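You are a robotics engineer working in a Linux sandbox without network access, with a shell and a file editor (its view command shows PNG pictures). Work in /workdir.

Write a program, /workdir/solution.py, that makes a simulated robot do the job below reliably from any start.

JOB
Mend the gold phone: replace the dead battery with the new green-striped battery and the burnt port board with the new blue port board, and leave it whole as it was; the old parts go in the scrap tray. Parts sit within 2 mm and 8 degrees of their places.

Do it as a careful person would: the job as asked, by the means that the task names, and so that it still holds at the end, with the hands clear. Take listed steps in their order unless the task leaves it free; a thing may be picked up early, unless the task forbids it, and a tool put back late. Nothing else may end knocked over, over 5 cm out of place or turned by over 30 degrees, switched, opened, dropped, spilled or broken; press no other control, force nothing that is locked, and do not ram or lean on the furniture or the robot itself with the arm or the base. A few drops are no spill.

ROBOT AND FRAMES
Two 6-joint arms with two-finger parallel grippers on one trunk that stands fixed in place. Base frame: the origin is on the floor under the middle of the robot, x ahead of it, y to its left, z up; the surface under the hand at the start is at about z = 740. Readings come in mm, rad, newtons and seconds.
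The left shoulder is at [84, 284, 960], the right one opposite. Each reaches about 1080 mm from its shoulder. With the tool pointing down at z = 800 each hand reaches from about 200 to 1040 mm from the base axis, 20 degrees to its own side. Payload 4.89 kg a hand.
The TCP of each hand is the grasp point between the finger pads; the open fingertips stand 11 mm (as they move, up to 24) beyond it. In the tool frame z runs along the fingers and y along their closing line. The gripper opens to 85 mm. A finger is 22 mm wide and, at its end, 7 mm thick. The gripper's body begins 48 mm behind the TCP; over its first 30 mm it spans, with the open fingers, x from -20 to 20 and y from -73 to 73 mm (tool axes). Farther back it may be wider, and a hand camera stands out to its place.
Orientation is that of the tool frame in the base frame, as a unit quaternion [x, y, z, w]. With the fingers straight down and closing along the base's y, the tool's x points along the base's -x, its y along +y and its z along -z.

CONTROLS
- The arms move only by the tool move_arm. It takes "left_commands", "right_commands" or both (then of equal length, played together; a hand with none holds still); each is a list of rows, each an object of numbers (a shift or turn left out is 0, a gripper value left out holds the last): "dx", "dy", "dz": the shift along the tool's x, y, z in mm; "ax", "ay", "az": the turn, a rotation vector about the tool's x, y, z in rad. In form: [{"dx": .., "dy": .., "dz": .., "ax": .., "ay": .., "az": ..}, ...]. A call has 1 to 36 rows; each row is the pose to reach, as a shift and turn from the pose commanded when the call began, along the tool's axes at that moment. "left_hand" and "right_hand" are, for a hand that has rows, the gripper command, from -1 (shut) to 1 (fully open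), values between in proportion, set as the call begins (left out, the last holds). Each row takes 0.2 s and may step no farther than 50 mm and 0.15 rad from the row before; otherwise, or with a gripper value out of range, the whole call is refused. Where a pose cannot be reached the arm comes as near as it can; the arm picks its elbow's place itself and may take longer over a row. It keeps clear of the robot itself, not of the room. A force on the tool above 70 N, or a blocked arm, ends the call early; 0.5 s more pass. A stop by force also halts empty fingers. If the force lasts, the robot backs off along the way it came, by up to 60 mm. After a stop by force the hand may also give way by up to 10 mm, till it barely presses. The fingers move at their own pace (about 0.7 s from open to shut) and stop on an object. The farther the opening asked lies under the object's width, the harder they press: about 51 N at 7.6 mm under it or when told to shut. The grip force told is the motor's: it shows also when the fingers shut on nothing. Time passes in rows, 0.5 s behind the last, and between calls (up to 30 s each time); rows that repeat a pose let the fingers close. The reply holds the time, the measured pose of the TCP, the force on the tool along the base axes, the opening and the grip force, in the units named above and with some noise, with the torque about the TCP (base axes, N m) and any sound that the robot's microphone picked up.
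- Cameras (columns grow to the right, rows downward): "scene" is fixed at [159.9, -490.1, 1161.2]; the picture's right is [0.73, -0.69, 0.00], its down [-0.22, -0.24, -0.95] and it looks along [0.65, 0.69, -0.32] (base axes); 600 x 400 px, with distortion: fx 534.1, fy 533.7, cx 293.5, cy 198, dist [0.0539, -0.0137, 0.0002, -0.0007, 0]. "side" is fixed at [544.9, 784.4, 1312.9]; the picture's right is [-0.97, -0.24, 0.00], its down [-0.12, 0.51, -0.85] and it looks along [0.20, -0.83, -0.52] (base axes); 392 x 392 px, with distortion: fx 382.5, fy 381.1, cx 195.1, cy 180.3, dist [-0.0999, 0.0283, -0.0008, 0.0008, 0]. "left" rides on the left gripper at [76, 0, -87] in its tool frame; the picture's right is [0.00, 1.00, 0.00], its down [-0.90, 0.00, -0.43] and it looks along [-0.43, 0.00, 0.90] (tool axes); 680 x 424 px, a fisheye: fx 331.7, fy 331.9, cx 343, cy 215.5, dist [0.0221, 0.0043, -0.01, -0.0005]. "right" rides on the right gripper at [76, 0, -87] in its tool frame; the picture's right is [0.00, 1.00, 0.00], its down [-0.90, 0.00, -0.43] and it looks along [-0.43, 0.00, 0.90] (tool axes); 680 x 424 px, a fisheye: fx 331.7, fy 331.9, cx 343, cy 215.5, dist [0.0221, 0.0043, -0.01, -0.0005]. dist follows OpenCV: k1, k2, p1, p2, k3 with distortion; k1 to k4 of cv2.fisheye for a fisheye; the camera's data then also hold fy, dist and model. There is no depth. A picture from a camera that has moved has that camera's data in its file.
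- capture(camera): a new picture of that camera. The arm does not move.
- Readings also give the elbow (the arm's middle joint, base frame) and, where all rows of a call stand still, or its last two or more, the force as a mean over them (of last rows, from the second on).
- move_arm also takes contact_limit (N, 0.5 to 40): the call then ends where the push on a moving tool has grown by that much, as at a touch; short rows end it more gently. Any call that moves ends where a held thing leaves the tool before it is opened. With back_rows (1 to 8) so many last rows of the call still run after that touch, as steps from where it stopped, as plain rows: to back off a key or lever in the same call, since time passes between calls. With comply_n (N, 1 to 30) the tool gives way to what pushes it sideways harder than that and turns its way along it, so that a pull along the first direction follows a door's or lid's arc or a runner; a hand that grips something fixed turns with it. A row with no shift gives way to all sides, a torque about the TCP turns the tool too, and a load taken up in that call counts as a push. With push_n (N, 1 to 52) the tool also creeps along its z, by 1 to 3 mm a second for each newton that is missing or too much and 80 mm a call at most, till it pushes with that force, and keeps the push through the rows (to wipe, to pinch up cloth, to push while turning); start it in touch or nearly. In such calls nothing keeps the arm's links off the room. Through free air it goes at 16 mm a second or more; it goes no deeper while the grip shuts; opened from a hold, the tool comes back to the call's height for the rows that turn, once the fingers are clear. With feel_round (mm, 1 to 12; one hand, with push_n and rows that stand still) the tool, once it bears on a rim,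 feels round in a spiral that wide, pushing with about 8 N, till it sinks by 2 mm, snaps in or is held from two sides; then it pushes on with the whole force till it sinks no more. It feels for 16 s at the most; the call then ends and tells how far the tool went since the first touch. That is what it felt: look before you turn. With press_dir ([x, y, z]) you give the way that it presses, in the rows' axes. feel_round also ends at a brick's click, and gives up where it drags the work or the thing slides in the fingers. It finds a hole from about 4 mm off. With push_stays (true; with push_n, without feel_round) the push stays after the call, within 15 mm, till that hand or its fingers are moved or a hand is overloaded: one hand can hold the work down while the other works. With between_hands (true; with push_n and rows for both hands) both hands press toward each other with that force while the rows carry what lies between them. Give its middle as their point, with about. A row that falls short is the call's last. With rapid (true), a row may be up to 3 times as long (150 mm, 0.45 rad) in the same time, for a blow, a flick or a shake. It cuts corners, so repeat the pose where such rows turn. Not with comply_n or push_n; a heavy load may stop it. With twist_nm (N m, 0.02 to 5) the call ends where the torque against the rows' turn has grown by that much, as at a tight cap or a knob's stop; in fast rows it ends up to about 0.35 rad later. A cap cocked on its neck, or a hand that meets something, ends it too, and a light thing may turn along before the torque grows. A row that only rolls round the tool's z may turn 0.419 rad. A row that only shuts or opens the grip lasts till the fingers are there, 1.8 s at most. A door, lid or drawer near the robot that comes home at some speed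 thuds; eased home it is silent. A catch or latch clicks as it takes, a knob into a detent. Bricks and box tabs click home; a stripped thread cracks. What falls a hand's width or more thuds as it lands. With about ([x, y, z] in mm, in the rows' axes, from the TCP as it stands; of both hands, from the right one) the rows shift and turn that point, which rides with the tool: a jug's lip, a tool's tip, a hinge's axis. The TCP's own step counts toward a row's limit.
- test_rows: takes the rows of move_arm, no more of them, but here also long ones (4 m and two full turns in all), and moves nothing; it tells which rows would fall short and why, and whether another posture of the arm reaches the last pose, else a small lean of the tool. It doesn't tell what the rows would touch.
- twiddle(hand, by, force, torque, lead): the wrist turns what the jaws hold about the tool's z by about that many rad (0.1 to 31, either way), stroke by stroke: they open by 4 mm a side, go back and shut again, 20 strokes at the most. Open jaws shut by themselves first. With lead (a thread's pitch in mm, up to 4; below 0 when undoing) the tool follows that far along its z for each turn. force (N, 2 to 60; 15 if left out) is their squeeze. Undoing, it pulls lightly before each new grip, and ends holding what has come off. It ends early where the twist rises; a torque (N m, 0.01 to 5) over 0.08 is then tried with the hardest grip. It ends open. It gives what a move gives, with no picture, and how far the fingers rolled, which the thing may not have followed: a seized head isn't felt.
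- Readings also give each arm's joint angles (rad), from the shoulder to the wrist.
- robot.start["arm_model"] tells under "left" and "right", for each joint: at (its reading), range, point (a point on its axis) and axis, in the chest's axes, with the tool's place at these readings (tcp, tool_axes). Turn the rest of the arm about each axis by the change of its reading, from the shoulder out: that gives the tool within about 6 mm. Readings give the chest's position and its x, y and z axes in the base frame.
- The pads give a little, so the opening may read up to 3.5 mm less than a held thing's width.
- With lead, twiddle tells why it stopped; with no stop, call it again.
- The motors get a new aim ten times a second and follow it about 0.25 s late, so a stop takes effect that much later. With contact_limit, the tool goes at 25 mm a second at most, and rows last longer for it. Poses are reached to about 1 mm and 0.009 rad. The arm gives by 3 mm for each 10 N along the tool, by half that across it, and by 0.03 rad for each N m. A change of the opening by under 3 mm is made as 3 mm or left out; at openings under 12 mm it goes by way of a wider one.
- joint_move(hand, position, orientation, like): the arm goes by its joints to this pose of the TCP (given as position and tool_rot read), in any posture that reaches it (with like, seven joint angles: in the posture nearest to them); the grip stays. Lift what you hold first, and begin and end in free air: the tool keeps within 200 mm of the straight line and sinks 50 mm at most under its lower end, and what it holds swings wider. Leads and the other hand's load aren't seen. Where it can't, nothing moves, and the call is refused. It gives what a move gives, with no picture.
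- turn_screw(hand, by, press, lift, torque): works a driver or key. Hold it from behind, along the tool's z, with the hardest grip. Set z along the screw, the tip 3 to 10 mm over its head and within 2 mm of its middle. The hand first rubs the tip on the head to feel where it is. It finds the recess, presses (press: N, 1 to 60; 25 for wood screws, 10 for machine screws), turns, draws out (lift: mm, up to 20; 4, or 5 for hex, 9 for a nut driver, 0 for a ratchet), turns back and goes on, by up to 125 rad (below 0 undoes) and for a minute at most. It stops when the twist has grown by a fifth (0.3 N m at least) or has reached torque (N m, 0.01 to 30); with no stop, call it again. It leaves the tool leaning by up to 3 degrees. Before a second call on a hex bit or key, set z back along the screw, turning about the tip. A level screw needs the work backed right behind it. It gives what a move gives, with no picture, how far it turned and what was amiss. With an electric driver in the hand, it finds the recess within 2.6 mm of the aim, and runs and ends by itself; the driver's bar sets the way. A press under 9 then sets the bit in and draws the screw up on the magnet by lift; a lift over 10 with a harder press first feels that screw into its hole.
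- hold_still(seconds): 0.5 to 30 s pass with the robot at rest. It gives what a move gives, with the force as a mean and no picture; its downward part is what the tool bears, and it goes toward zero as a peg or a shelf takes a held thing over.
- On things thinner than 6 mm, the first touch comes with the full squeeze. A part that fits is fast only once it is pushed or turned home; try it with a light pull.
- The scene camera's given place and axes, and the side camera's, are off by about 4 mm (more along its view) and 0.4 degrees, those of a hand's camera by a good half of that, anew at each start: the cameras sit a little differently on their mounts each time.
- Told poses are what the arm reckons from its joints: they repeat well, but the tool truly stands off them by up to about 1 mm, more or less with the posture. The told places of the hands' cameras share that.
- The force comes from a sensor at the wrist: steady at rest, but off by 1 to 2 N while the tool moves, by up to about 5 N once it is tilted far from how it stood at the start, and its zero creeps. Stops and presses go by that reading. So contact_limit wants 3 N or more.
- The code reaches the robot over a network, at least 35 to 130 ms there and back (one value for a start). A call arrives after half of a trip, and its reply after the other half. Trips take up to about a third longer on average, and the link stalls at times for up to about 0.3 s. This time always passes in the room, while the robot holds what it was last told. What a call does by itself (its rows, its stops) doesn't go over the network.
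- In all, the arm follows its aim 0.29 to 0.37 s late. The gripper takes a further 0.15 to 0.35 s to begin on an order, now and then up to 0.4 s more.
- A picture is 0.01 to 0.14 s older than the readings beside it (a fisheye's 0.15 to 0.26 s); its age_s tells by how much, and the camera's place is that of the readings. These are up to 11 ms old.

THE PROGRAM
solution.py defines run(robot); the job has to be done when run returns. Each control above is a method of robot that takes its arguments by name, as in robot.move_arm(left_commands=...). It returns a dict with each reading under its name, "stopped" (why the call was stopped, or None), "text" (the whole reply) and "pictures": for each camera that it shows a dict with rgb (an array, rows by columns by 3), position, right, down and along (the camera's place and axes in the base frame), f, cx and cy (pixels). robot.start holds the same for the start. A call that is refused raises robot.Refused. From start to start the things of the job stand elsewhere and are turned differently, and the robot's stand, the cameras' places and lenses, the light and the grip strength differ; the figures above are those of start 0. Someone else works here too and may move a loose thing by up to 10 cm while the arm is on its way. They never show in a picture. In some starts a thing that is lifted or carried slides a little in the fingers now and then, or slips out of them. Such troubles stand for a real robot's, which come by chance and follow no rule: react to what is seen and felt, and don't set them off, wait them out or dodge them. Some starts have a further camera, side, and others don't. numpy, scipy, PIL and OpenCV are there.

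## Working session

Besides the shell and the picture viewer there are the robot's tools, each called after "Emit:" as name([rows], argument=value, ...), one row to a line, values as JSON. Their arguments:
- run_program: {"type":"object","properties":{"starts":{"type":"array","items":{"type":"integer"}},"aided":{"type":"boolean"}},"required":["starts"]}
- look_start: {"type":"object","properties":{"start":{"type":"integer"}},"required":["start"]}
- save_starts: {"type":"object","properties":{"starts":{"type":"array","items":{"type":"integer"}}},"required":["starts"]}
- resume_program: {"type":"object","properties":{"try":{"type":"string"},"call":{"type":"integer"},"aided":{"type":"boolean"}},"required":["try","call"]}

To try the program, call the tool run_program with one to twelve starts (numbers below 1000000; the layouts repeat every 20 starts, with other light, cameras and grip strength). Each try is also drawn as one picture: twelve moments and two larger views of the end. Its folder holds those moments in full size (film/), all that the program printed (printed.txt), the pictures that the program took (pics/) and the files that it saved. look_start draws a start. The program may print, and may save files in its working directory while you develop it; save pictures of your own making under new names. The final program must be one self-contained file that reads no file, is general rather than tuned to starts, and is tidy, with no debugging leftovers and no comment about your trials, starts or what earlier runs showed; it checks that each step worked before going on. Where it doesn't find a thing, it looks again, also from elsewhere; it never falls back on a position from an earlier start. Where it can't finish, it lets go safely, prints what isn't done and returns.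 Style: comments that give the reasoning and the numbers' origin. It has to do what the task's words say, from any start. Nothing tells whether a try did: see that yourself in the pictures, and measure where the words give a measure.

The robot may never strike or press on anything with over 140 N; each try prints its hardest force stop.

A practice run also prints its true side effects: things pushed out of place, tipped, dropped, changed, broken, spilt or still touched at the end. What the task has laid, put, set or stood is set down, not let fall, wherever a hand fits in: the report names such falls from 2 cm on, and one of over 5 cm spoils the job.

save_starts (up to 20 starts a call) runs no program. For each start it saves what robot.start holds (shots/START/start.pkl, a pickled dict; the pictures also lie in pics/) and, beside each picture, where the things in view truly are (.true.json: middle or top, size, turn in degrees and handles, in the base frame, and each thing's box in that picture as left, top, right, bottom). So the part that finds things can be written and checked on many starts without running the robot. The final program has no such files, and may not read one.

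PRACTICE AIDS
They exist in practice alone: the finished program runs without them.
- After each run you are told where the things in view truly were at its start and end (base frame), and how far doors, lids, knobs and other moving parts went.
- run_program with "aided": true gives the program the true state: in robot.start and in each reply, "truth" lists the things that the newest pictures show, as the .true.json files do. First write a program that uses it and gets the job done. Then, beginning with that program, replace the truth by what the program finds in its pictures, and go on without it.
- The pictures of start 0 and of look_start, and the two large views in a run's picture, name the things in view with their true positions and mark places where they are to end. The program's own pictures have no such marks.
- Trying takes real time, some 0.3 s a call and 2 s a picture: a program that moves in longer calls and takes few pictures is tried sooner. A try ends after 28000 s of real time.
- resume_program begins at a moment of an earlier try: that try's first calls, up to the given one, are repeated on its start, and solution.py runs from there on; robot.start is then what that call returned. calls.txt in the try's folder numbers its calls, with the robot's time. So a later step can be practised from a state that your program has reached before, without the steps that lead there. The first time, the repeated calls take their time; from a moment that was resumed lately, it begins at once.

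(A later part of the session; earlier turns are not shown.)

View /workdir/tmp/scenes0.png

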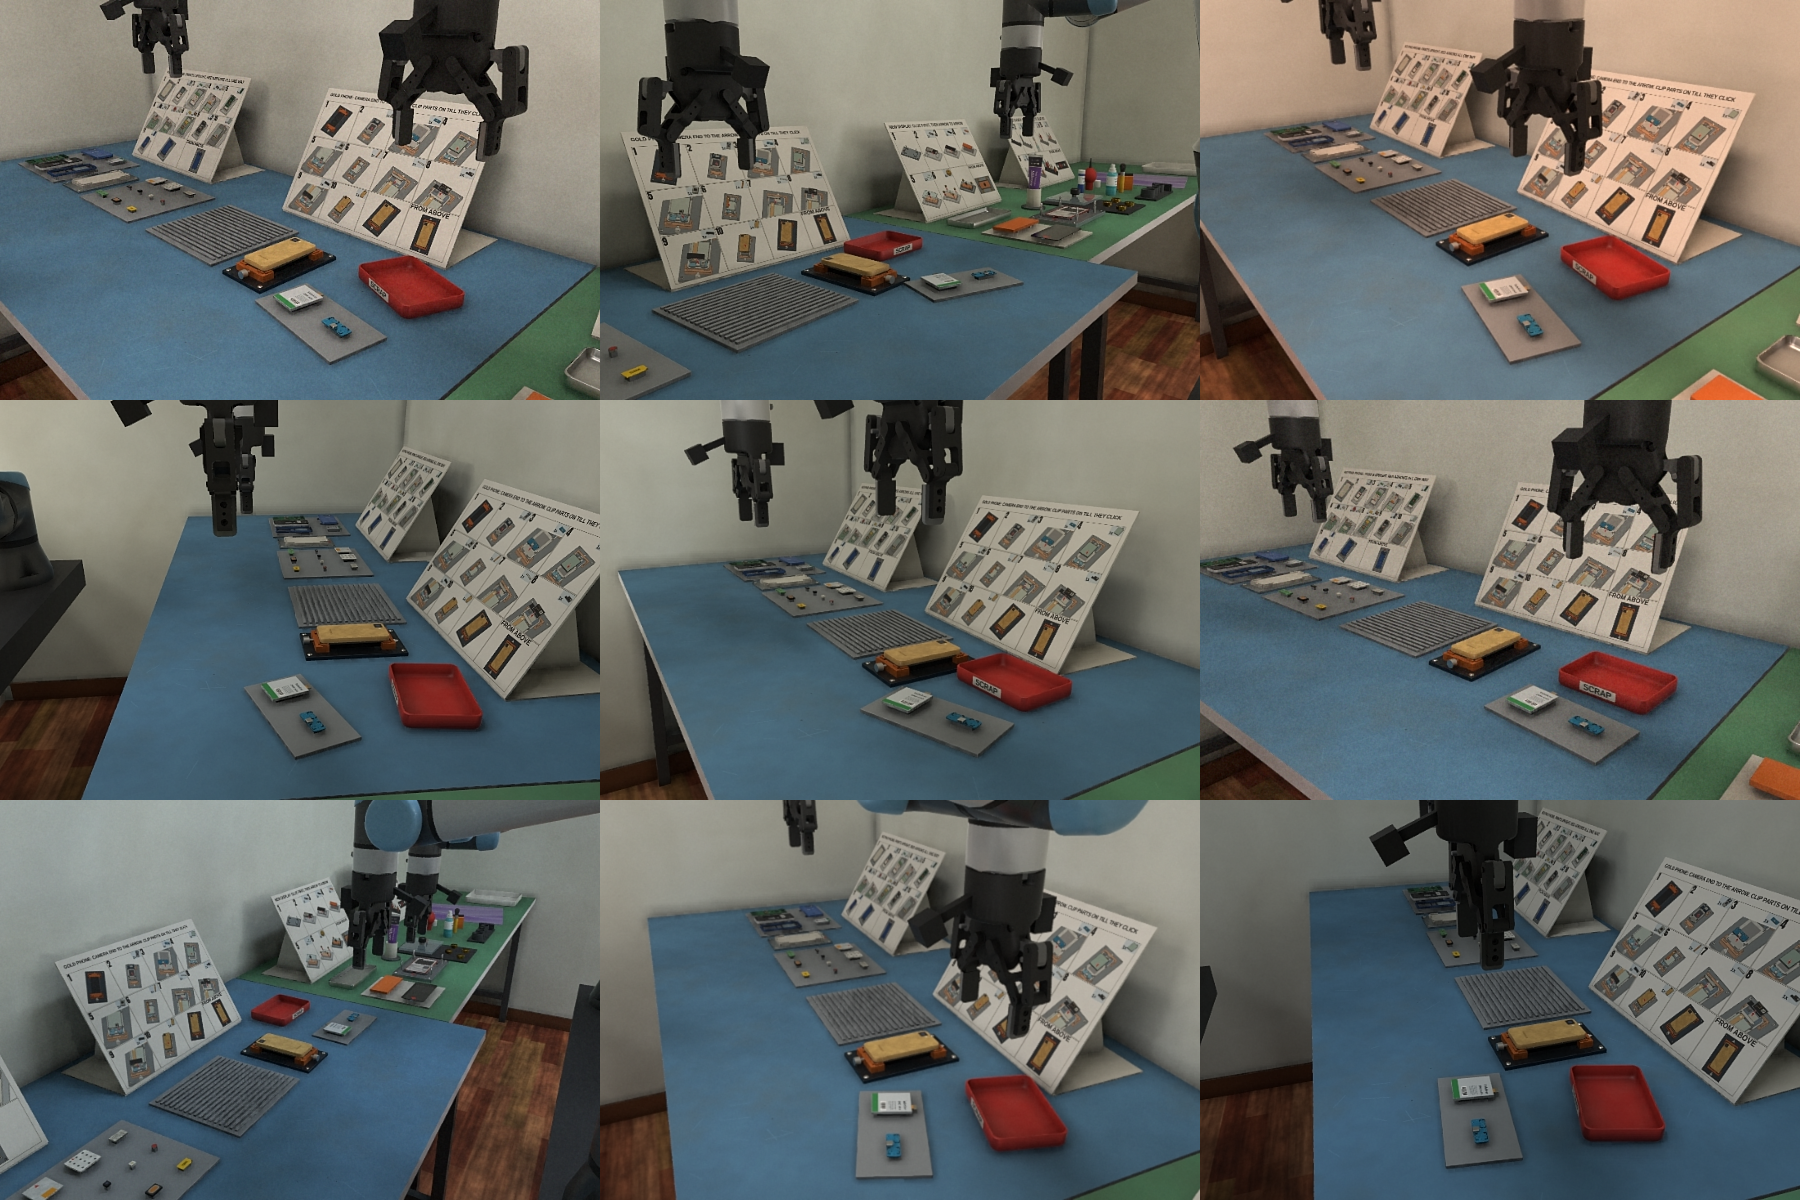

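```bash
cd /workdir; cat > geo.py <<'E'
import numpy as np, cv2, json, pickle
from scipy.spatial.transform import Rotation as Rot
def load(png):
    d=json.load(open(png[:-4]+'.json')); d={k:(np.array(v) if isinstance(v,list) else v) for k,v in d.items()}
    d['rgb']=cv2.imread(png)[:,:,::-1].copy(); return d
def camR(p): 
    M=np.array([p['right'],p['down'],p['along']],float); u,s,vt=np.linalg.svd(M); return u@vt
def project(p,X):
    X=np.asarray(X,float); c=(X-p['position'])@camR(p).T
    x,y,z=c[...,0],c[...,1],c[...,2]; k=p['dist']
    if p['model']=='fisheye':
        r=np.hypot(x,y)+1e-12; t=np.arctan2(r,z); t2=t*t
        s=t*(1+t2*(k[0]+t2*(k[1]+t2*(k[2]+t2*k[3]))))/r
        a,b=x*s,y*s
    else:
        x=x/z;y=y/z;r2=x*x+y*y;s=1+r2*(k[0]+r2*(k[1]+r2*k[4]))
        a=x*s+2*k[2]*x*y+k[3]*(r2+2*x*x); b=y*s+k[2]*(r2+2*y*y)+2*k[3]*x*y
    return np.stack([a*p['f']+p['cx'],b*p['fy']+p['cy']],-1)
def ray(p,uv):
    uv=np.asarray(uv,float).reshape(-1,1,2); K=np.array([[p['f'],0,p['cx']],[0,p['fy'],p['cy']],[0,0,1]])
    n=(cv2.fisheye.undistortPoints(uv,K,np.array(p['dist'],float)) if p['model']=='fisheye' else cv2.undistortPoints(uv,K,np.array(p['dist'],float))).reshape(-1,2)
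    d=np.c_[n,np.ones(len(n))]@camR(p); return d/np.linalg.norm(d,axis=1,keepdims=True)
def onz(p,uv,z):
    d=ray(p,uv); return p['position']+d*((z-p['position'][2])/d[:,2])[:,None]
def tri(obs):
    A=np.zeros((3,3));b=np.zeros(3)
    for p,uv in obs:
        d=ray(p,uv)[0];M=np.eye(3)-np.outer(d,d);A+=M;b+=M@p['position']
    return np.linalg.solve(A,b)
def plane(p,o,ex,ey,w,h,res,interp=cv2.INTER_CUBIC):
    u=(np.arange(int(w*res))+.5)/res-w/2; v=(np.arange(int(h*res))+.5)/res-h/2
    X=np.array(o,float)+u[None,:,None]*np.array(ex,float)+v[:,None,None]*np.array(ey,float)
    m=project(p,X).astype(np.float32); return cv2.remap(p['rgb'],m[...,0],m[...,1],interp)
def save(n,im): cv2.imwrite(n,im[:,:,::-1] if im.ndim==3 else im)
E
python3 -c "
from geo import *
a=load('shots/0/pics/000_scene.png'); b=load('shots/6/pics/000_scene.png'); c=load('shots/2/pics/000_scene.png')
print('BL',onz(a,[282,210],740), onz(b,[122,295],740))
print('BR',onz(a,[447,268],740), onz(b,[241,226],740))
print('TL',tri([(a,[327,88]),(b,[55,160])]))
print('TR',tri([(c,[555,93]),(b,[190,119])]))
"
```

```text
BL [[928.65160578 357.60558573 740.        ]] [[960.75203145 441.96714184 740.        ]]
BR [[940.36180033 -58.9963454  740.        ]] [[938.57440663  39.90174816 740.        ]]
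TL [1134.84692351  415.70856308  995.27801437]
TR [1174.64825357  -61.89681287  989.97709448]
```

```bash
cd /workdir; cat > base.py <<'E'
import numpy as np, cv2, json, pickle
from scipy.spatial.transform import Rotation as Rot
def down(yaw=0.0,pitch=0.0):
    """tool rot: fingers down, closing along base y at yaw 0; pitch leans fingers toward +x"""
    return Rot.from_euler('z',yaw,degrees=True)*Rot.from_euler('y',-pitch,degrees=True)*Rot.from_quat([0,1,0,0])
class Arm:
    def __init__(s,robot,hand):
        s.r=robot;s.h=hand;s.last=robot.start
        s.p=np.array(robot.start[hand+'_position'],float);s.R=Rot.from_quat(robot.start[hand+'_tool_rot'])
    def go(s,p,R=None,grip=None,step=40,rstep=0.13,hold=0,**kw):
        p=np.array(p,float);R=s.R if R is None else R
        d=s.R.inv().apply(p-s.p);rv=(s.R.inv()*R).as_rotvec()
        n=int(max(1,np.ceil(np.linalg.norm(d)/step),np.ceil(np.linalg.norm(rv)/rstep)))
        rows=[dict(zip(('dx','dy','dz','ax','ay','az'),map(float,np.r_[d,rv]*(i+1)/n))) for i in range(n)]
        rows+= [rows[-1]]*hold
        a={s.h+'_commands':rows}
        if grip is not None:a[s.h+'_hand']=float(grip/42.5-1)
        r=s.r.move_arm(**a,**kw);s.last=r
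        s.p=p;s.R=R
        print('go',np.round(p,1),'->',r[s.h+'_position'],'F',r[s.h+'_wrist_force'],'T',r[s.h+'_torque'],'w',r[s.h+'_gripper_width'],r[s.h+'_gripper_force'],'stop',r['stopped'],'pics',list(r.get('pictures',{})), 't',r['time'])
        if r['stopped']:
            s.p=np.array(r[s.h+'_position'],float)
        return r
    def cam(s,c,R):
        return s.go(np.array(c)-R.apply([76,0,-87]),R,hold=1)
    def snap(s):
        return s.r.capture(camera=s.h)
E
cat > main.py <<'E'
def run(robot):
    L=Arm(robot,'left')
    r=L.go([700,200,1000],down(0,0)); print(r['text'])
    r=L.snap(); print(r['text']); print(r.keys())
    for y in (200,):
        L.cam([780,y,1020],down(0,28)); L.snap()
    for z,x in ((1010,900),(950,860),(900,815)):
        for y in (330,240,150,60):
            L.cam([x,y,z+30],down(0,25)); L.snap()
    L.go([700,147,950],down(0,0));L.snap()
    L.go([739,147,850],down(0,0));L.snap()
    L.go([739,147,800],down(0,0));L.snap()
    L.go([780,147,800],down(0,0));L.snap()
    L.go([739,147,850],down(90,0));L.snap()
    L.go([739,147,800],down(90,0));L.snap()
    L.go([739,147,950],down(0,0))
E
cat base.py main.py > solution.py
```

```text
(no output)
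```

Emit:
run_program(starts=[0], aided=true)

```text
start 0: the program ran to its end; ended at 41 s after 41 calls; force stops 0; side effects: none; picture: runs/002_start0/film.png
truly, at the start (base frame, mm): green-striped battery middle [670.0, 27.0, 755.0], turned -100.0 degrees; blue port board middle [650.0, -64.0, 755.0], turned -100.0 degrees; phone mid frame middle [739.0, 147.0, 765.0], turned -90.0 degrees; gold back shell middle [739.0, 147.0, 767.0], turned -90.0 degrees; scrap top [825.0, -62.0, 744.0], turned -112.0 degrees; rubber press pad middle [677.0, -382.0, 757.0], turned -90.0 degrees; ribbed rest middle [759.0, 347.0, 745.0], turned -90.0 degrees; new display middle [572.0, -382.0, 753.0], turned 180.0 degrees; display rest middle [622.0, -382.0, 746.0], turned -90.0 degrees; spares rest middle [658.0, -19.0, 746.0], turned -100.0 degrees; yellow sim card middle [681.0, 575.0, 753.0], turned -90.0 degrees; coin motor middle [754.0, 567.0, 755.0], turned -90.0 degrees; scrap tray middle [825.0, -62.0, 752.0], turned -112.0 degrees; white torch module middle [754.0, 619.0, 755.0], turned -90.0 degrees; steel board shield middle [831.0, 575.0, 755.0], turned -90.0 degrees; ringer speaker middle [681.0, 647.0, 755.0], turned -90.0 degrees
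truly, at the end (base frame, mm): green-striped battery middle [670.0, 27.0, 755.0], turned -100.0 degrees; blue port board middle [650.0, -64.0, 755.0], turned -100.0 degrees; phone mid frame middle [739.0, 147.0, 765.0], turned -90.0 degrees; gold back shell middle [739.0, 147.0, 767.0], turned -90.0 degrees; scrap top [825.0, -62.0, 744.0], turned -112.0 degrees; ribbed rest middle [759.0, 347.0, 745.0], turned -90.0 degrees; spares rest middle [658.0, -19.0, 746.0], turned -100.0 degrees; leaflet middle [1032.0, 147.0, 873.0], turned -90.0 degrees; rubber press pad middle [677.0, -382.0, 757.0], turned -90.0 degrees; new display middle [572.0, -382.0, 753.0], turned 180.0 degrees; display rest middle [622.0, -382.0, 746.0], turned -90.0 degrees; scrap tray middle [825.0, -62.0, 752.0], turned -112.0 degrees; coin motor middle [754.0, 567.0, 755.0], turned -90.0 degrees; drip tray middle [807.0, -427.0, 749.0], turned -90.0 degrees; yellow sim card middle [681.0, 575.0, 753.0], turned -90.0 degrees; steel board shield middle [831.0, 575.0, 755.0], turned -90.0 degrees
[887.9 200.  978.9] -> [887.1, 200.5, 978.8] F [-1.1, -0.6, 0.3] T [0.04, -0.11, 0.06] w 85.2 0.1 stop None pics [] t 4.1
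go [1005.6  330.   993.3] -> [1005.2, 330.1, 993.4] F [-1.1, -0.4, -0.1] T [0.02, -0.12, 0.04] w 85.2 0.0 stop None pics [] t 6.2
go [1005.6  240.   993.3] -> [1005.7, 240.4, 992.9] F [-1.2, 0.0, -0.1] T [-0.03, -0.15, 0.01] w 85.2 0.1 stop None pics [] t 7.8
go [1005.6  150.   993.3] -> [1004.9, 150.1, 992.9] F [-0.3, 0.3, 0.1] T [-0.06, -0.02, -0.01] w 85.2 0.0 stop None pics [] t 9.5
go [1005.6   60.   993.3] -> [1003.9, 127.6, 992.3] F [-0.9, 0.4, -0.1] T [-0.1, -0.11, -0.03] w 85.2 0.0 stop None pics [] t 10.6
go [965.6 330.  933.3] -> [964.4, 398.2, 932.1] F [-0.6, -1.0, -0.1] T [0.1, -0.06, 0.06] w 85.2 0.0 stop None pics [] t 13.1
go [965.6 240.  933.3] -> [964.6, 308.1, 932.5] F [-0.8, 0.2, 0.2] T [-0.05, -0.06, 0.0] w 85.2 0.2 stop None pics [] t 14.9
go [965.6 150.  933.3] -> [964.4, 217.8, 931.8] F [-0.8, 0.1, -0.2] T [-0.03, -0.1, 0.01] w 85.2 0.1 stop None pics [] t 16.6
go [965.6  60.  933.3] -> [963.8, 127.6, 932.7] F [-1.1, -0.1, -0.1] T [-0.02, -0.12, 0.01] w 85.2 0.0 stop None pics [] t 18.4
go [920.6 330.  883.3] -> [919.4, 398.4, 881.9] F [-1.0, -0.4, 0.2] T [0.03, -0.11, 0.04] w 85.2 0.1 stop None pics [] t 21.0
go [920.6 240.  883.3] -> [919.9, 308.0, 882.4] F [-0.9, 0.1, -0.1] T [-0.03, -0.09, 0.01] w 85.2 0.1 stop None pics [] t 22.7
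go [920.6 150.  883.3] -> [919.2, 217.5, 881.8] F [-1.0, -0.1, 0.2] T [-0.02, -0.08, 0.01] w 85.2 0.1 stop None pics [] t 24.3
go [920.6  60.  883.3] -> [919.3, 127.8, 882.4] F [-0.6, -0.3, 0.3] T [0.02, -0.03, 0.03] w 85.2 0.0 stop None pics [] t 26.0
go [700. 147. 950.] -> [698.8, 215.4, 948.4] F [0.6, -0.3, -0.5] T [0.05, 0.08, 0.0] w 85.2 0.1 stop None pics [] t 28.3
go [739. 147. 850.] -> [737.9, 214.9, 848.6] F [0.0, -0.6, 0.1] T [0.07, 0.0, 0.02] w 85.2 0.0 stop None pics [] t 29.7
go [739. 147. 800.] -> [737.8, 214.8, 798.1] F [0.0, -0.1, 0.3] T [0.0, 0.0, 0.03] w 85.2 0.0 stop None pics [] t 31.0
go [780. 147. 800.] -> [779.0, 215.0, 798.4] F [-0.4, -0.2, -0.6] T [0.01, -0.06, 0.0] w 85.2 0.0 stop None pics [] t 32.2
go [739. 147. 850.] -> [738.2, 215.4, 848.9] F [0.5, -0.4, -0.7] T [0.05, 0.06, 0.0] w 85.2 0.1 stop None pics [] t 35.7
go [739. 147. 800.] -> [738.2, 215.3, 798.9] F [-0.4, -0.1, 0.2] T [0.02, -0.06, 0.0] w 85.2 0.1 stop None pics [] t 37.0
go [739. 147. 950.] -> [737.3, 215.3, 948.6] F [0.0, 0.1, -0.8] T [-0.01, 0.0, 0.0] w 85.2 0.1 stop None pics [] t 40.5
```

```bash
cd /workdir; ls runs/002_start0 runs/002_start0/pics; head -70 runs/002_start0/printed.txt; head -20 runs/002_start0/calls.txt
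```

```text
runs/002_start0:
calls.txt
film
film.png
pics
printed.txt
solution.py

runs/002_start0/pics:
000_left.json
000_left.png
000_right.json
000_right.png
000_scene.json
000_scene.png
000_side.json
000_side.png
002_left.json
002_left.png
004_left.json
004_left.png
007_left.json
007_left.png
009_left.json
009_left.png
011_left.json
011_left.png
013_left.json
013_left.png
016_left.json
016_left.png
018_left.json
018_left.png
020_left.json
020_left.png
023_left.json
023_left.png
025_left.json
025_left.png
027_left.json
027_left.png
030_left.json
030_left.png
032_left.json
032_left.png
034_left.json
034_left.png
037_left.json
037_left.png
039_left.json
039_left.png
041_left.json
041_left.png
044_left.json
044_left.png
046_left.json
046_left.png
go [ 700.  200. 1000.] -> [699.5, 200.1, 999.9] F [-0.4, 0.3, -0.4] T [-0.06, -0.05, 0.01] w 85.2 0.1 stop None pics [] t 2.1
time: 2.1
left_position: [699.5, 200.1, 999.9]
left_tool_rot: [0.001, 1.0, -0.001, -0.001]
left_wrist_force: [-0.4, 0.3, -0.4]
left_torque: [-0.06, -0.05, 0.01]
left_gripper_width: 85.2
left_gripper_force: 0.1
left_joint angles: [0.131, 0.449, 0.0, 1.382, 1.829, 1.567, 0.129]
left_elbow: [242.0, 389.0, 1342.9]
right_position: [631.0, -212.2, 1042.9]
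right_tool_rot: [0.0, 1.0, 0.0, 0.0]
right_wrist_force: [0.2, -0.1, -0.2]
right_torque: [0.01, 0.04, 0.0]
right_gripper_width: 85.2
right_gripper_force: 0.1
right_joint angles: [0.127, 0.262, 0.0, 1.529, 1.791, 1.571, 0.127]
right_elbow: [168.0, -398.9, 1370.0]
left joints allow a turn about the tool's z of: [3.142, -2.793]
chest position: [-0.0, 0.0, 959.9]
chest axes: [[1.0, -0.0001, 0.0], [0.0001, 1.0, 0.0], [0.0, 0.0, 1.0]]
taken
dict_keys(['stopped', 'text', 'taken', 'truth', 'pictures'])
go [887.9 200.  978.9] -> [887.1, 200.5, 978.8] F [-1.1, -0.6, 0.3] T [0.04, -0.11, 0.06] w 85.2 0.1 stop None pics [] t 4.1
go [1005.6  330.   993.3] -> [1005.2, 330.1, 993.4] F [-1.1, -0.4, -0.1] T [0.02, -0.12, 0.04] w 85.2 0.0 stop None pics [] t 6.2
go [1005.6  240.   993.3] -> [1005.7, 240.4, 992.9] F [-1.2, 0.0, -0.1] T [-0.03, -0.15, 0.01] w 85.2 0.1 stop None pics [] t 7.8
go [1005.6  150.   993.3] -> [1004.9, 150.1, 992.9] F [-0.3, 0.3, 0.1] T [-0.06, -0.02, -0.01] w 85.2 0.0 stop None pics [] t 9.5
go [1005.6   60.   993.3] -> [1003.9, 127.6, 992.3] F [-0.9, 0.4, -0.1] T [-0.1, -0.11, -0.03] w 85.2 0.0 stop None pics [] t 10.6
go [965.6 330.  933.3] -> [964.4, 398.2, 932.1] F [-0.6, -1.0, -0.1] T [0.1, -0.06, 0.06] w 85.2 0.0 stop None pics [] t 13.1
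go [965.6 240.  933.3] -> [964.6, 308.1, 932.5] F [-0.8, 0.2, 0.2] T [-0.05, -0.06, 0.0] w 85.2 0.2 stop None pics [] t 14.9
go [965.6 150.  933.3] -> [964.4, 217.8, 931.8] F [-0.8, 0.1, -0.2] T [-0.03, -0.1, 0.01] w 85.2 0.1 stop None pics [] t 16.6
go [965.6  60.  933.3] -> [963.8, 127.6, 932.7] F [-1.1, -0.1, -0.1] T [-0.02, -0.12, 0.01] w 85.2 0.0 stop None pics [] t 18.4
go [920.6 330.  883.3] -> [919.4, 398.4, 881.9] F [-1.0, -0.4, 0.2] T [0.03, -0.11, 0.04] w 85.2 0.1 stop None pics [] t 21.0
go [920.6 240.  883.3] -> [919.9, 308.0, 882.4] F [-0.9, 0.1, -0.1] T [-0.03, -0.09, 0.01] w 85.2 0.1 stop None pics [] t 22.7
go [920.6 150.  883.3] -> [919.2, 217.5, 881.8] F [-1.0, -0.1, 0.2] T [-0.02, -0.08, 0.01] w 85.2 0.1 stop None pics [] t 24.3
go [920.6  60.  883.3] -> [919.3, 127.8, 882.4] F [-0.6, -0.3, 0.3] T [0.02, -0.03, 0.03] w 85.2 0.0 stop None pics [] t 26.0
go [700. 147. 950.] -> [698.8, 215.4, 948.4] F [0.6, -0.3, -0.5] T [0.05, 0.08, 0.0] w 85.2 0.1 stop None pics [] t 28.3
go [739. 147. 850.] -> [737.9, 214.9, 848.6] F [0.0, -0.6, 0.1] T [0.07, 0.0, 0.02] w 85.2 0.0 stop None pics [] t 29.7
go [739. 147. 800.] -> [737.8, 214.8, 798.1] F [0.0, -0.1, 0.3] T [0.0, 0.0, 0.03] w 85.2 0.0 stop None pics [] t 31.0
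go [780. 147. 800.] -> [779.0, 215.0, 798.4] F [-0.4, -0.2, -0.6] T [0.01, -0.06, 0.0] w 85.2 0.0 stop None pics [] t 32.2
go [739. 147. 850.] -> [738.2, 215.4, 848.9] F [0.5, -0.4, -0.7] T [0.05, 0.06, 0.0] w 85.2 0.1 stop None pics [] t 35.7
go [739. 147. 800.] -> [738.2, 215.3, 798.9] F [-0.4, -0.1, 0.2] T [0.02, -0.06, 0.0] w 85.2 0.1 stop None pics [] t 37.0
go [739. 147. 950.] -> [737.3, 215.3, 948.6] F [0.0, 0.1, -0.8] T [-0.01, 0.0, 0.0] w 85.2 0.1 stop None pics [] t 40.5
1 2.1 s move_arm
2 2.2 s capture
3 4.1 s move_arm
4 4.2 s capture
5 6.2 s move_arm
6 6.3 s capture
7 7.8 s move_arm
8 8.0 s capture
9 9.5 s move_arm
10 9.6 s capture
11 10.6 s move_arm
12 10.7 s capture
13 13.1 s move_arm
14 13.2 s capture
15 14.9 s move_arm
16 15.0 s capture
17 16.6 s move_arm
18 16.7 s capture
19 18.4 s move_arm
20 18.5 s capture
```

```bash
cd /workdir; cat > mont.py <<'E'
import sys, cv2, numpy as np
out=sys.argv[1]; cols=int(sys.argv[2]); fs=sys.argv[3:]
ims=[]
for f in fs:
    i=cv2.imread(f)
    if 'left' in f.split('/')[-1] or 'right' in f.split('/')[-1]: i=i[::-1,::-1].copy()
    cv2.putText(i,f.split('/')[-1],(5,15),0,.5,(0,255,255),1); ims.append(i)
h=max(i.shape[0] for i in ims);w=max(i.shape[1] for i in ims)
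ims=[cv2.copyMakeBorder(i,0,h-i.shape[0],0,w-i.shape[1],0) for i in ims]
while len(ims)%cols: ims.append(np.zeros_like(ims[0]))
cv2.imwrite(out,np.vstack([np.hstack(ims[i:i+cols]) for i in range(0,len(ims),cols)]))
E
P=runs/002_start0/pics; python3 mont.py tmp/m.png 2 $P/004_left.png $P/007_left.png $P/013_left.png $P/018_left.png $P/025_left.png $P/030_left.png
```

```text
(no output)
```

View /workdir/tmp/m.png

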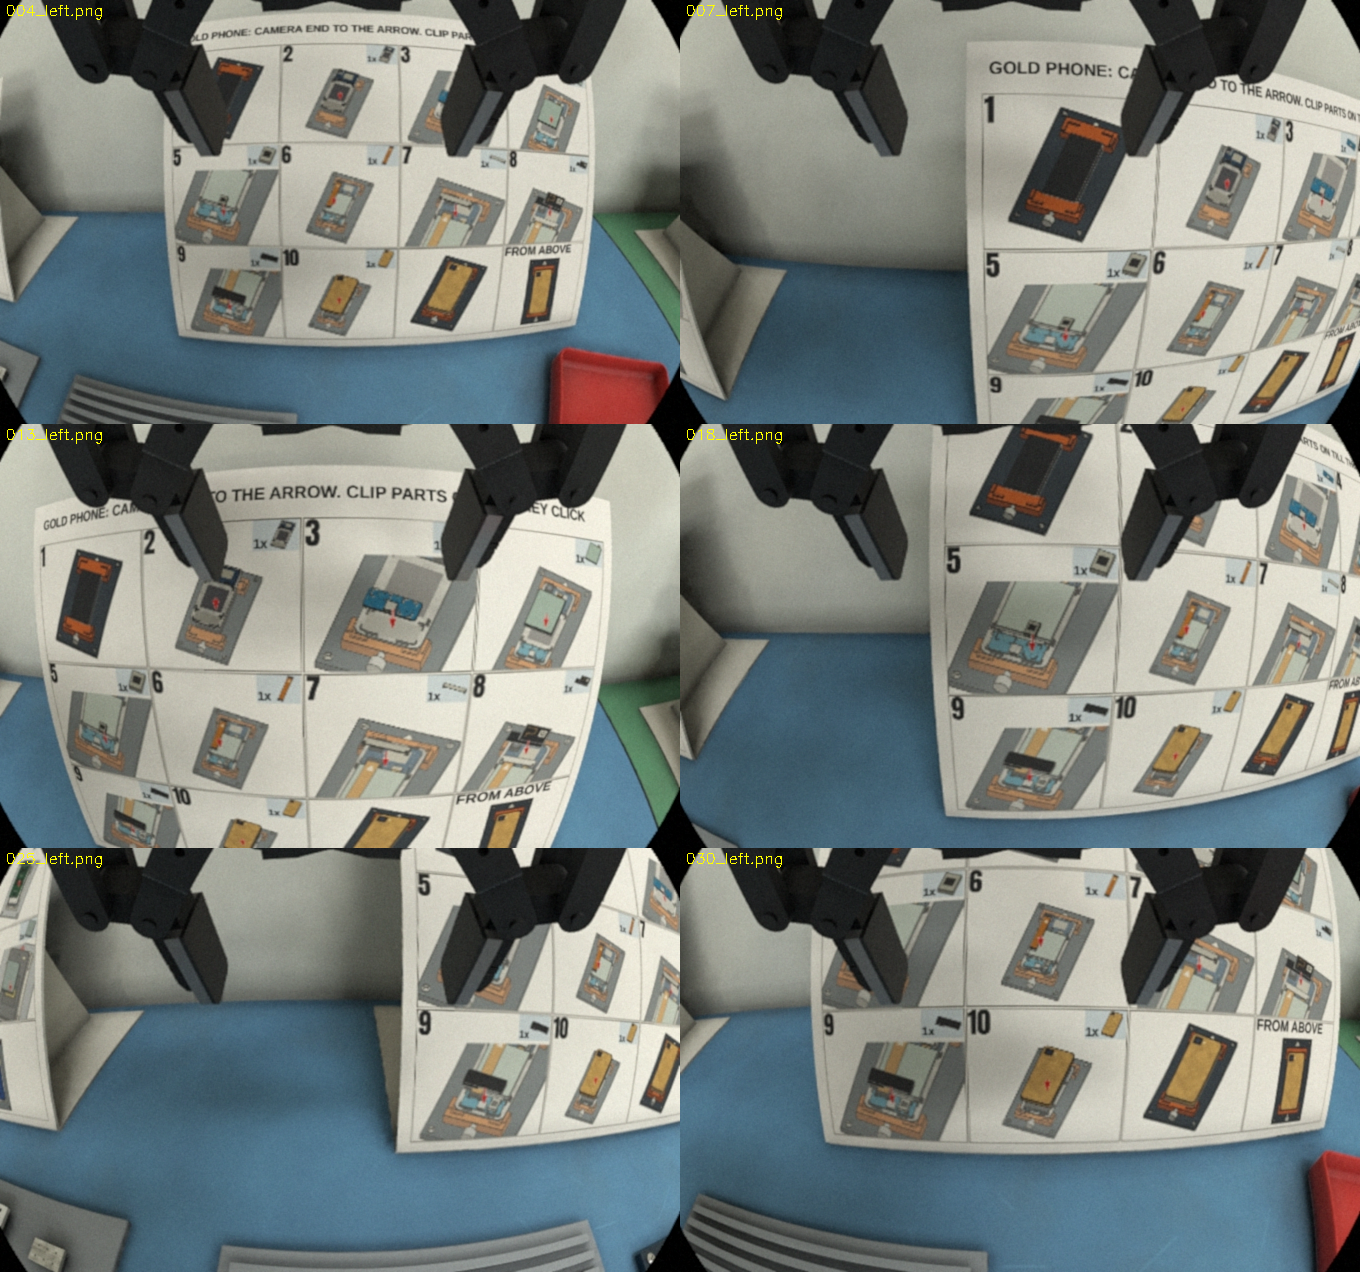

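```bash
cd /workdir; cat > t.py <<'E'
from geo import *
P='runs/002_start0/pics/'
a=load(P+'004_left.png');b=load(P+'013_left.png');c=load(P+'030_left.png');d=load(P+'007_left.png');e=load(P+'018_left.png')
f=lambda u,v:(679-u%680,423-v%424)
BL=tri([(a,f(179,337)),(c,f(825,1142)),(e,f(946,815))]);BR=tri([(a,f(577,324)),(c,f(1326,1127))]);TL=tri([(b,f(34,507)),(d,f(967,42))])
print(BL,BR,TL)
E
python3 t.py
```

```text
[939.44781261 358.62867342 742.96628764] [935.09393655 -62.72590005 746.35161318] [1091.1483553   357.83061023 1003.93267771]
```

```bash
cd /workdir; cat > main.py <<'E'
def run(robot):
    L=Arm(robot,'left');R=Arm(robot,'right')
    L.go([600,600,1050],down(0,0))
    up=np.array([.5,0,.866]);n=np.array([-.866,0,.5]);b=np.array([937,0,742.])
    R.go([700,0,1050],down(0,20))
    for v,ys in ((228,(-5,97,199)),(138,(300,199,97,-5)),(50,(-5,97,199,300))):
        for y in ys:
            c=b+up*(v+15)+n*140+[0,y,0]
            R.cam(c,down(0,32)); R.snap()
    R.go([700,147,950],down(0,0));R.snap()
    R.go([739,147,850],down(0,0));R.snap()
    R.go([739,147,795],down(0,0));R.snap()
    R.go([800,147,795],down(0,0));R.snap()
    R.go([739,147,850],down(90,0));R.snap()
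    R.go([739,147,795],down(90,0));R.snap()
    R.go([739,187,795],down(90,0));R.snap()
    R.go([739,147,850],down(90,0))
    R.go([739,80,800],down(90,35));R.snap()
    R.go([739,147,950],down(0,0))
E
cat base.py main.py > solution.py
```

```text
(no output)
```

Emit:
run_program(starts=[0], aided=true)

```text
start 0: the program ran to its end; ended at 41 s after 42 calls; force stops 0; side effects: none; picture: runs/003_start0/film.png
truly, at the start (base frame, mm): green-striped battery middle [670.0, 27.0, 755.0], turned -100.0 degrees; blue port board middle [650.0, -64.0, 755.0], turned -100.0 degrees; phone mid frame middle [739.0, 147.0, 765.0], turned -90.0 degrees; gold back shell middle [739.0, 147.0, 767.0], turned -90.0 degrees; scrap top [825.0, -62.0, 744.0], turned -112.0 degrees; rubber press pad middle [677.0, -382.0, 757.0], turned -90.0 degrees; ribbed rest middle [759.0, 347.0, 745.0], turned -90.0 degrees; new display middle [572.0, -382.0, 753.0], turned 180.0 degrees; display rest middle [622.0, -382.0, 746.0], turned -90.0 degrees; spares rest middle [658.0, -19.0, 746.0], turned -100.0 degrees; yellow sim card middle [681.0, 575.0, 753.0], turned -90.0 degrees; coin motor middle [754.0, 567.0, 755.0], turned -90.0 degrees; scrap tray middle [825.0, -62.0, 752.0], turned -112.0 degrees; white torch module middle [754.0, 619.0, 755.0], turned -90.0 degrees; steel board shield middle [831.0, 575.0, 755.0], turned -90.0 degrees; ringer speaker middle [681.0, 647.0, 755.0], turned -90.0 degrees
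truly, at the end (base frame, mm): green-striped battery middle [670.0, 27.0, 755.0], turned -100.0 degrees; blue port board middle [650.0, -64.0, 755.0], turned -100.0 degrees; phone mid frame middle [739.0, 147.0, 765.0], turned -90.0 degrees; gold back shell middle [739.0, 147.0, 767.0], turned -90.0 degrees; scrap top [825.0, -62.0, 744.0], turned -112.0 degrees; spares rest middle [658.0, -19.0, 746.0], turned -100.0 degrees; scrap tray middle [825.0, -62.0, 752.0], turned -112.0 degrees; yellow sim card middle [681.0, 575.0, 753.0], turned -90.0 degrees; ringer speaker middle [681.0, 647.0, 755.0], turned -90.0 degrees; green menu pad middle [681.0, 722.0, 755.0], turned -90.0 degrees; white torch module middle [754.0, 619.0, 755.0], turned -90.0 degrees; coin motor middle [754.0, 567.0, 755.0], turned -90.0 degrees; square camera middle [754.0, 672.0, 755.0], turned -90.0 degrees; module rest middle [759.0, 647.0, 746.0], turned -90.0 degrees; steel board shield middle [831.0, 575.0, 755.0], turned -90.0 degrees; white number pad middle [831.0, 652.0, 755.0], turned -90.0 degrees
one pics [] t 6.2
go [1047.8   97.   988.9] -> [962.5, -0.4, 1003.5] F [0.4, -0.5, 0.3] T [0.05, 0.03, 0.06] w 85.2 0.0 stop None pics [] t 7.2
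go [1047.8  199.   988.9] -> [961.3, 3.3, 1003.0] F [0.4, -0.5, 0.4] T [0.06, 0.04, 0.06] w 85.2 0.0 stop None pics [] t 8.3
go [1002.8  300.   911. ] -> [913.3, 104.2, 927.4] F [0.3, -0.8, 0.6] T [0.07, 0.05, 0.06] w 85.2 0.0 stop None pics [] t 10.2
go [1002.8  199.   911. ] -> [913.2, 3.2, 927.0] F [0.3, 0.1, 0.3] T [0.0, 0.06, 0.02] w 85.2 0.0 stop None pics [] t 12.0
go [1002.8   97.   911. ] -> [913.7, -99.1, 926.3] F [0.1, 0.0, 0.3] T [-0.02, 0.04, 0.02] w 85.2 0.1 stop None pics [] t 13.7
go [1002.8   -5.   911. ] -> [913.2, -201.2, 926.2] F [0.6, -0.1, 0.7] T [-0.01, 0.11, 0.04] w 85.2 0.0 stop None pics [] t 15.3
go [958.8  -5.  834.8] -> [866.1, -200.4, 851.4] F [0.6, 0.0, 0.5] T [-0.01, 0.09, 0.04] w 85.2 0.0 stop None pics [] t 17.0
go [958.8  97.  834.8] -> [865.9, -98.3, 851.9] F [0.5, -0.4, 0.4] T [0.03, 0.06, 0.05] w 85.2 0.2 stop None pics [] t 18.7
go [958.8 199.  834.8] -> [865.7, 3.5, 852.7] F [0.5, -0.6, 0.4] T [0.06, 0.05, 0.06] w 85.2 0.1 stop None pics [] t 20.3
go [958.8 300.  834.8] -> [865.1, 104.9, 852.6] F [0.4, -0.4, 0.8] T [0.05, 0.09, 0.06] w 85.2 0.0 stop None pics [] t 22.1
go [700. 147. 950.] -> [612.7, -49.2, 978.6] F [0.1, -0.1, -0.3] T [0.02, 0.03, 0.01] w 85.2 0.1 stop None pics [] t 24.8
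go [739. 147. 850.] -> [647.6, -49.3, 877.3] F [0.0, -0.1, -0.3] T [0.01, -0.01, 0.02] w 85.2 0.0 stop None pics [] t 26.2
go [739. 147. 795.] -> [644.6, -49.3, 822.2] F [0.0, -0.2, -0.1] T [0.02, 0.0, 0.03] w 85.2 0.1 stop None pics [] t 27.5
go [800. 147. 795.] -> [705.5, -48.5, 819.3] F [-0.3, -0.4, 0.1] T [0.05, -0.05, 0.02] w 85.2 0.0 stop None pics [] t 28.8
go [739. 147. 850.] -> [647.3, -49.4, 877.2] F [-0.2, -0.2, -0.3] T [0.05, -0.02, 0.01] w 85.2 0.0 stop None pics [] t 32.2
go [739. 147. 795.] -> [644.8, -49.1, 822.0] F [-0.5, -0.3, 0.6] T [0.05, -0.08, 0.02] w 85.2 0.1 stop None pics [] t 33.5
go [739. 187. 795.] -> [644.5, -8.8, 821.9] F [-0.5, -0.2, -0.1] T [0.04, -0.09, 0.02] w 85.2 0.2 stop None pics [] t 34.5
go [739. 147. 850.] -> [647.1, -48.6, 876.8] F [-0.4, 0.3, -0.7] T [-0.04, -0.04, 0.0] w 85.2 0.0 stop None pics [] t 35.8
go [739.  80. 800.] -> [645.0, -116.2, 826.7] F [-0.5, 0.0, 1.0] T [-0.11, -0.08, 0.02] w 85.2 0.1 stop None pics [] t 37.5
go [739. 147. 950.] -> [651.8, -49.5, 977.1] F [-0.6, -0.6, -0.3] T [0.09, -0.07, 0.01] w 85.2 0.1 stop None pics [] t 41.0
```

```bash
cd /workdir; cat > base.py <<'E'
import numpy as np, cv2, json, pickle
from scipy.spatial.transform import Rotation as Rot
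def down(yaw=0.0,pitch=0.0):
    """tool rot: fingers down, closing along base y at yaw 0; pitch leans fingers toward +x"""
    return Rot.from_euler('z',yaw,degrees=True)*Rot.from_euler('y',-pitch,degrees=True)*Rot.from_quat([0,1,0,0])
SEEN=set()
def extra(r):
    for l in r['text'].split('\n'):
        k=l.split(':')[0]
        if k.startswith(('left_','right_','chest','time','left joints','right joints')): continue
        print('   >>',l)
class Arm:
    def __init__(s,robot,hand):
        s.r=robot;s.h=hand
        if hand+'_position' in robot.start: s.read(robot.start)
        else: s.read(robot.hold_still(seconds=0.5))
    def read(s,r):
        s.last=r
        s.p=np.array(r[s.h+'_position'],float);s.R=Rot.from_quat(r[s.h+'_tool_rot'])
        s.F=np.array(r[s.h+'_wrist_force']);s.w=r[s.h+'_gripper_width']
    def rows(s,d,rv=(0,0,0),grip=None,step=40,rstep=0.13,hold=0,tag='',**kw):
        d=np.array(d,float);rv=np.array(rv,float)
        n=int(max(1,np.ceil(np.linalg.norm(d)/step),np.ceil(np.linalg.norm(rv)/rstep)))
        rows=[dict(zip(('dx','dy','dz','ax','ay','az'),map(float,np.r_[d,rv]*(i+1)/n))) for i in range(n)]
        rows+= [rows[-1]]*hold
        a={s.h+'_commands':rows}
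        if grip is not None:a[s.h+'_hand']=float(grip/42.5-1)
        r=s.r.move_arm(**a,**kw);s.read(r)
        print(s.h[0],tag,'->',r[s.h+'_position'],'F',r[s.h+'_wrist_force'],'T',r[s.h+'_torque'],'w',r[s.h+'_gripper_width'],r[s.h+'_gripper_force'],'stop',r['stopped'],'t',r['time'])
        extra(r)
        return r
    def go(s,p,R=None,**kw):
        p=np.array(p,float);R=s.R if R is None else R
        return s.rows(s.R.inv().apply(p-s.p),(s.R.inv()*R).as_rotvec(),tag='go %s'%np.round(p,1),**kw)
    def by(s,d,**kw):
        return s.rows(s.R.inv().apply(np.array(d,float)),tag='by %s'%(d,),**kw)
    def grip(s,w,hold=2):
        return s.rows((0,0,0),grip=w,hold=hold,tag='grip %s'%w)
    def cam(s,c,R):
        return s.go(np.array(c)-R.apply([76,0,-87]),R,hold=1)
    def snap(s,cam=None):
        r=s.r.capture(camera=cam or s.h)
        if 'truth' in r:
            t=r['truth']; t=t['things'] if isinstance(t,dict) else t
            for x in t:
                if x['name'] not in SEEN: print('   truth',x)
                SEEN.add(x['name'])
        return r
E
cat > main.py <<'E'
def run(robot):
    L=Arm(robot,'left');R=Arm(robot,'right')
    R.go([500,-500,1050],down(0,0))
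    up=np.array([.5,0,.866]);n=np.array([-.866,0,.5]);b=np.array([937,0,742.])
    L.go([800,300,1050],down(0,20))
    for v,ys in ((228,(199,97,-5)),(138,(300,199,97,-5)),(50,(199,300))):
        for y in ys:
            c=b+up*(v+15)+n*140+[0,y,0]
            L.cam(c,down(0,32)); L.snap()
    R=L
    R.go([700,147,950],down(0,0));R.snap()
    R.go([739,147,850],down(0,0),hold=1);R.snap()
    R.go([739,147,795],down(0,0),hold=1);R.snap()
    R.go([800,147,795],down(0,0),hold=1);R.snap()
    R.go([739,147,850],down(90,0),hold=1);R.snap()
    R.go([739,147,795],down(90,0),hold=1);R.snap()
    R.go([739,187,795],down(90,0),hold=1);R.snap()
    R.go([739,147,850],down(90,0))
    R.go([739,147,850],down(-90,0))
    R.go([739,190,790],down(-90,35),hold=1);R.snap()
    R.go([739,147,950],down(0,0))
E
cat base.py main.py > solution.py
```

```text
(no output)
```

Emit:
run_program(starts=[2], aided=true)

```text
start 2: the program ran to its end; ended at 44 s after 39 calls; force stops 0; side effects: none; picture: runs/004_start2/film.png
truly, at the start (base frame, mm): green-striped battery middle [637.0, -14.0, 755.0], turned -106.0 degrees; blue port board middle [607.0, -102.0, 755.0], turned -106.0 degrees; phone mid frame middle [739.0, 147.0, 765.0], turned -90.0 degrees; gold back shell middle [739.0, 147.0, 767.0], turned -90.0 degrees; scrap top [819.0, -62.0, 744.0], turned -101.0 degrees; spares rest middle [619.0, -59.0, 746.0], turned -106.0 degrees; scrap tray middle [819.0, -62.0, 752.0], turned -101.0 degrees; new display middle [572.0, -382.0, 753.0], turned 180.0 degrees; rubber press pad middle [677.0, -382.0, 757.0], turned -90.0 degrees; display rest middle [622.0, -382.0, 746.0], turned -90.0 degrees; ribbed rest middle [759.0, 347.0, 745.0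], turned -90.0 degrees; drip tray middle [807.0, -427.0, 749.0], turned -90.0 degrees
truly, at the end (base frame, mm): green-striped battery middle [637.0, -14.0, 755.0], turned -106.0 degrees; blue port board middle [607.0, -102.0, 755.0], turned -106.0 degrees; phone mid frame middle [739.0, 147.0, 765.0], turned -90.0 degrees; gold back shell middle [739.0, 147.0, 767.0], turned -90.0 degrees; scrap top [819.0, -62.0, 744.0], turned -101.0 degrees; ribbed rest middle [759.0, 347.0, 745.0], turned -90.0 degrees; scrap tray middle [819.0, -62.0, 752.0], turned -101.0 degrees; leaflet middle [1025.0, 93.0, 873.0], turned -91.0 degrees; spares rest middle [619.0, -59.0, 746.0], turned -106.0 degrees; new display middle [572.0, -382.0, 753.0], turned 180.0 degrees; red frame middle [637.0, -617.0, 756.0], turned 180.0 degrees; display rest middle [622.0, -382.0, 746.0], turned -90.0 degrees; rubber press pad middle [677.0, -382.0, 757.0], turned -90.0 degrees; drip tray middle [807.0, -427.0, 749.0], turned -90.0 degrees
}
   truth {'name': 'white torch module', 'centre': [754.0, 619.0, 755.0], 'size': [10.0, 8.0, 5.0], 'yaw': -90.0, 'tilt': 0, 'foot_top_z': [753.0, 758.0]}
l go [1002.8  199.   911. ] -> [1002.6, 198.3, 910.6] F [0.4, 0.4, -0.7] T [0.0, -0.01, -0.07] w 85.2 0.0 stop None t 12.7
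l go [1002.8   97.   911. ] -> [1002.8, 97.1, 910.9] F [-0.3, 0.2, -0.6] T [0.03, -0.08, -0.05] w 85.2 0.1 stop None t 14.2
   truth {'name': 'spares rest', 'centre': [619.0, -59.0, 746.0], 'size': [190.0, 100.0, 13.0], 'yaw': -106.0, 'tilt': 0, 'foot_top_z': [740.0, 753.0]}
l go [1002.8   -5.   911. ] -> [1000.6, 18.6, 910.5] F [0.3, 0.4, -0.5] T [0.01, 0.0, -0.07] w 85.2 0.2 stop None t 15.7
   >> left hand out of reach, approached as far as the arm can: row 3 (row 3: joint 3 at its end (1 is at the shoulder); short by 24.0 mm and 0.0 rad)
l go [958.8 199.  834.8] -> [959.1, 199.2, 834.8] F [0.3, -0.3, -0.6] T [0.09, -0.02, -0.01] w 85.2 0.1 stop None t 17.9
l go [958.8 300.  834.8] -> [958.9, 300.4, 834.7] F [0.1, -0.1, -0.7] T [0.07, -0.06, -0.02] w 85.2 0.2 stop None t 19.3
l go [700. 147. 950.] -> [699.0, 146.6, 949.2] F [0.2, 0.8, -0.5] T [-0.1, 0.02, 0.0] w 85.2 0.1 stop None t 21.9
l go [739. 147. 850.] -> [738.9, 146.6, 848.6] F [0.1, 0.3, -0.7] T [-0.04, 0.0, 0.0] w 85.2 0.1 stop None t 23.4
   truth {'name': 'yellow sim card', 'centre': [681.0, 575.0, 753.0], 'size': [25.0, 15.0, 1.0], 'yaw': -90.0, 'tilt': 0, 'foot_top_z': [753.0, 754.0]}
l go [739. 147. 795.] -> [738.7, 146.4, 795.3] F [0.1, 0.5, -0.1] T [-0.05, 0.01, 0.0] w 85.2 0.1 stop None t 24.6
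l go [800. 147. 795.] -> [800.5, 146.7, 795.3] F [-0.1, 0.4, -0.3] T [-0.05, -0.01, 0.0] w 85.2 0.1 stop None t 25.9
l go [739. 147. 850.] -> [738.1, 146.6, 850.1] F [0.5, 0.2, -1.0] T [-0.01, 0.06, 0.0] w 85.2 0.0 stop None t 29.4
l go [739. 147. 795.] -> [739.5, 146.9, 794.0] F [-0.3, 0.1, -0.1] T [-0.01, -0.06, 0.0] w 85.2 0.0 stop None t 30.7
l go [739. 187. 795.] -> [738.6, 187.3, 796.2] F [-0.1, -0.1, -0.3] T [0.02, -0.04, 0.01] w 85.2 0.1 stop None t 32.0
l go [739. 147. 850.] -> [738.5, 147.1, 848.9] F [0.0, 0.3, -0.6] T [-0.04, -0.01, -0.01] w 85.2 0.1 stop None t 33.1
l go [739. 147. 850.] -> [739.0, 146.5, 850.1] F [0.0, 0.4, -0.2] T [-0.04, -0.03, 0.01] w 85.2 0.1 stop None t 38.8
l go [739. 190. 790.] -> [740.1, 190.5, 789.9] F [0.1, 1.2, -0.3] T [-0.13, -0.04, 0.05] w 85.2 0.1 stop None t 40.6
l go [739. 147. 950.] -> [737.9, 146.1, 950.5] F [0.3, 0.1, -0.8] T [-0.01, 0.03, -0.01] w 85.2 0.0 stop None t 43.9
```

```bash
cd /workdir; cat > t.py <<'E'
from geo import *
import glob
fs=sorted(glob.glob('runs/004_start2/pics/*_left.png'))[1:]
print(fs)
ps=[load(f) for f in fs]
yaw=np.radians(-1); Rz=Rot.from_euler('z',yaw)
up=Rz.apply([.5,0,.866]);ex=Rz.apply([0,-1,0]);n=Rz.apply([-.866,0,.5]);c=np.array([1025,93,873.])+n*10
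tiles=[]
for i,p in enumerate(ps[:9]):
    d=p['along'];t=(c-p['position'])@n/(d@n);o=p['position']+d*t-up*15
    tiles.append(plane(p,o,ex,-up,150,110,4))
save('tmp/m.png',np.vstack([np.hstack(tiles[i:i+3]) for i in (0,3,6)]))
E
python3 t.py; P=runs/004_start2/pics; python3 mont.py tmp/m2.png 2 $(ls $P/*_left.png | tail -8)
```

```text
['runs/004_start2/pics/005_left.png', 'runs/004_start2/pics/007_left.png', 'runs/004_start2/pics/009_left.png', 'runs/004_start2/pics/011_left.png', 'runs/004_start2/pics/014_left.png', 'runs/004_start2/pics/016_left.png', 'runs/004_start2/pics/018_left.png', 'runs/004_start2/pics/021_left.png', 'runs/004_start2/pics/023_left.png', 'runs/004_start2/pics/025_left.png', 'runs/004_start2/pics/028_left.png', 'runs/004_start2/pics/030_left.png', 'runs/004_start2/pics/032_left.png', 'runs/004_start2/pics/035_left.png', 'runs/004_start2/pics/037_left.png', 'runs/004_start2/pics/039_left.png', 'runs/004_start2/pics/044_left.png']
```

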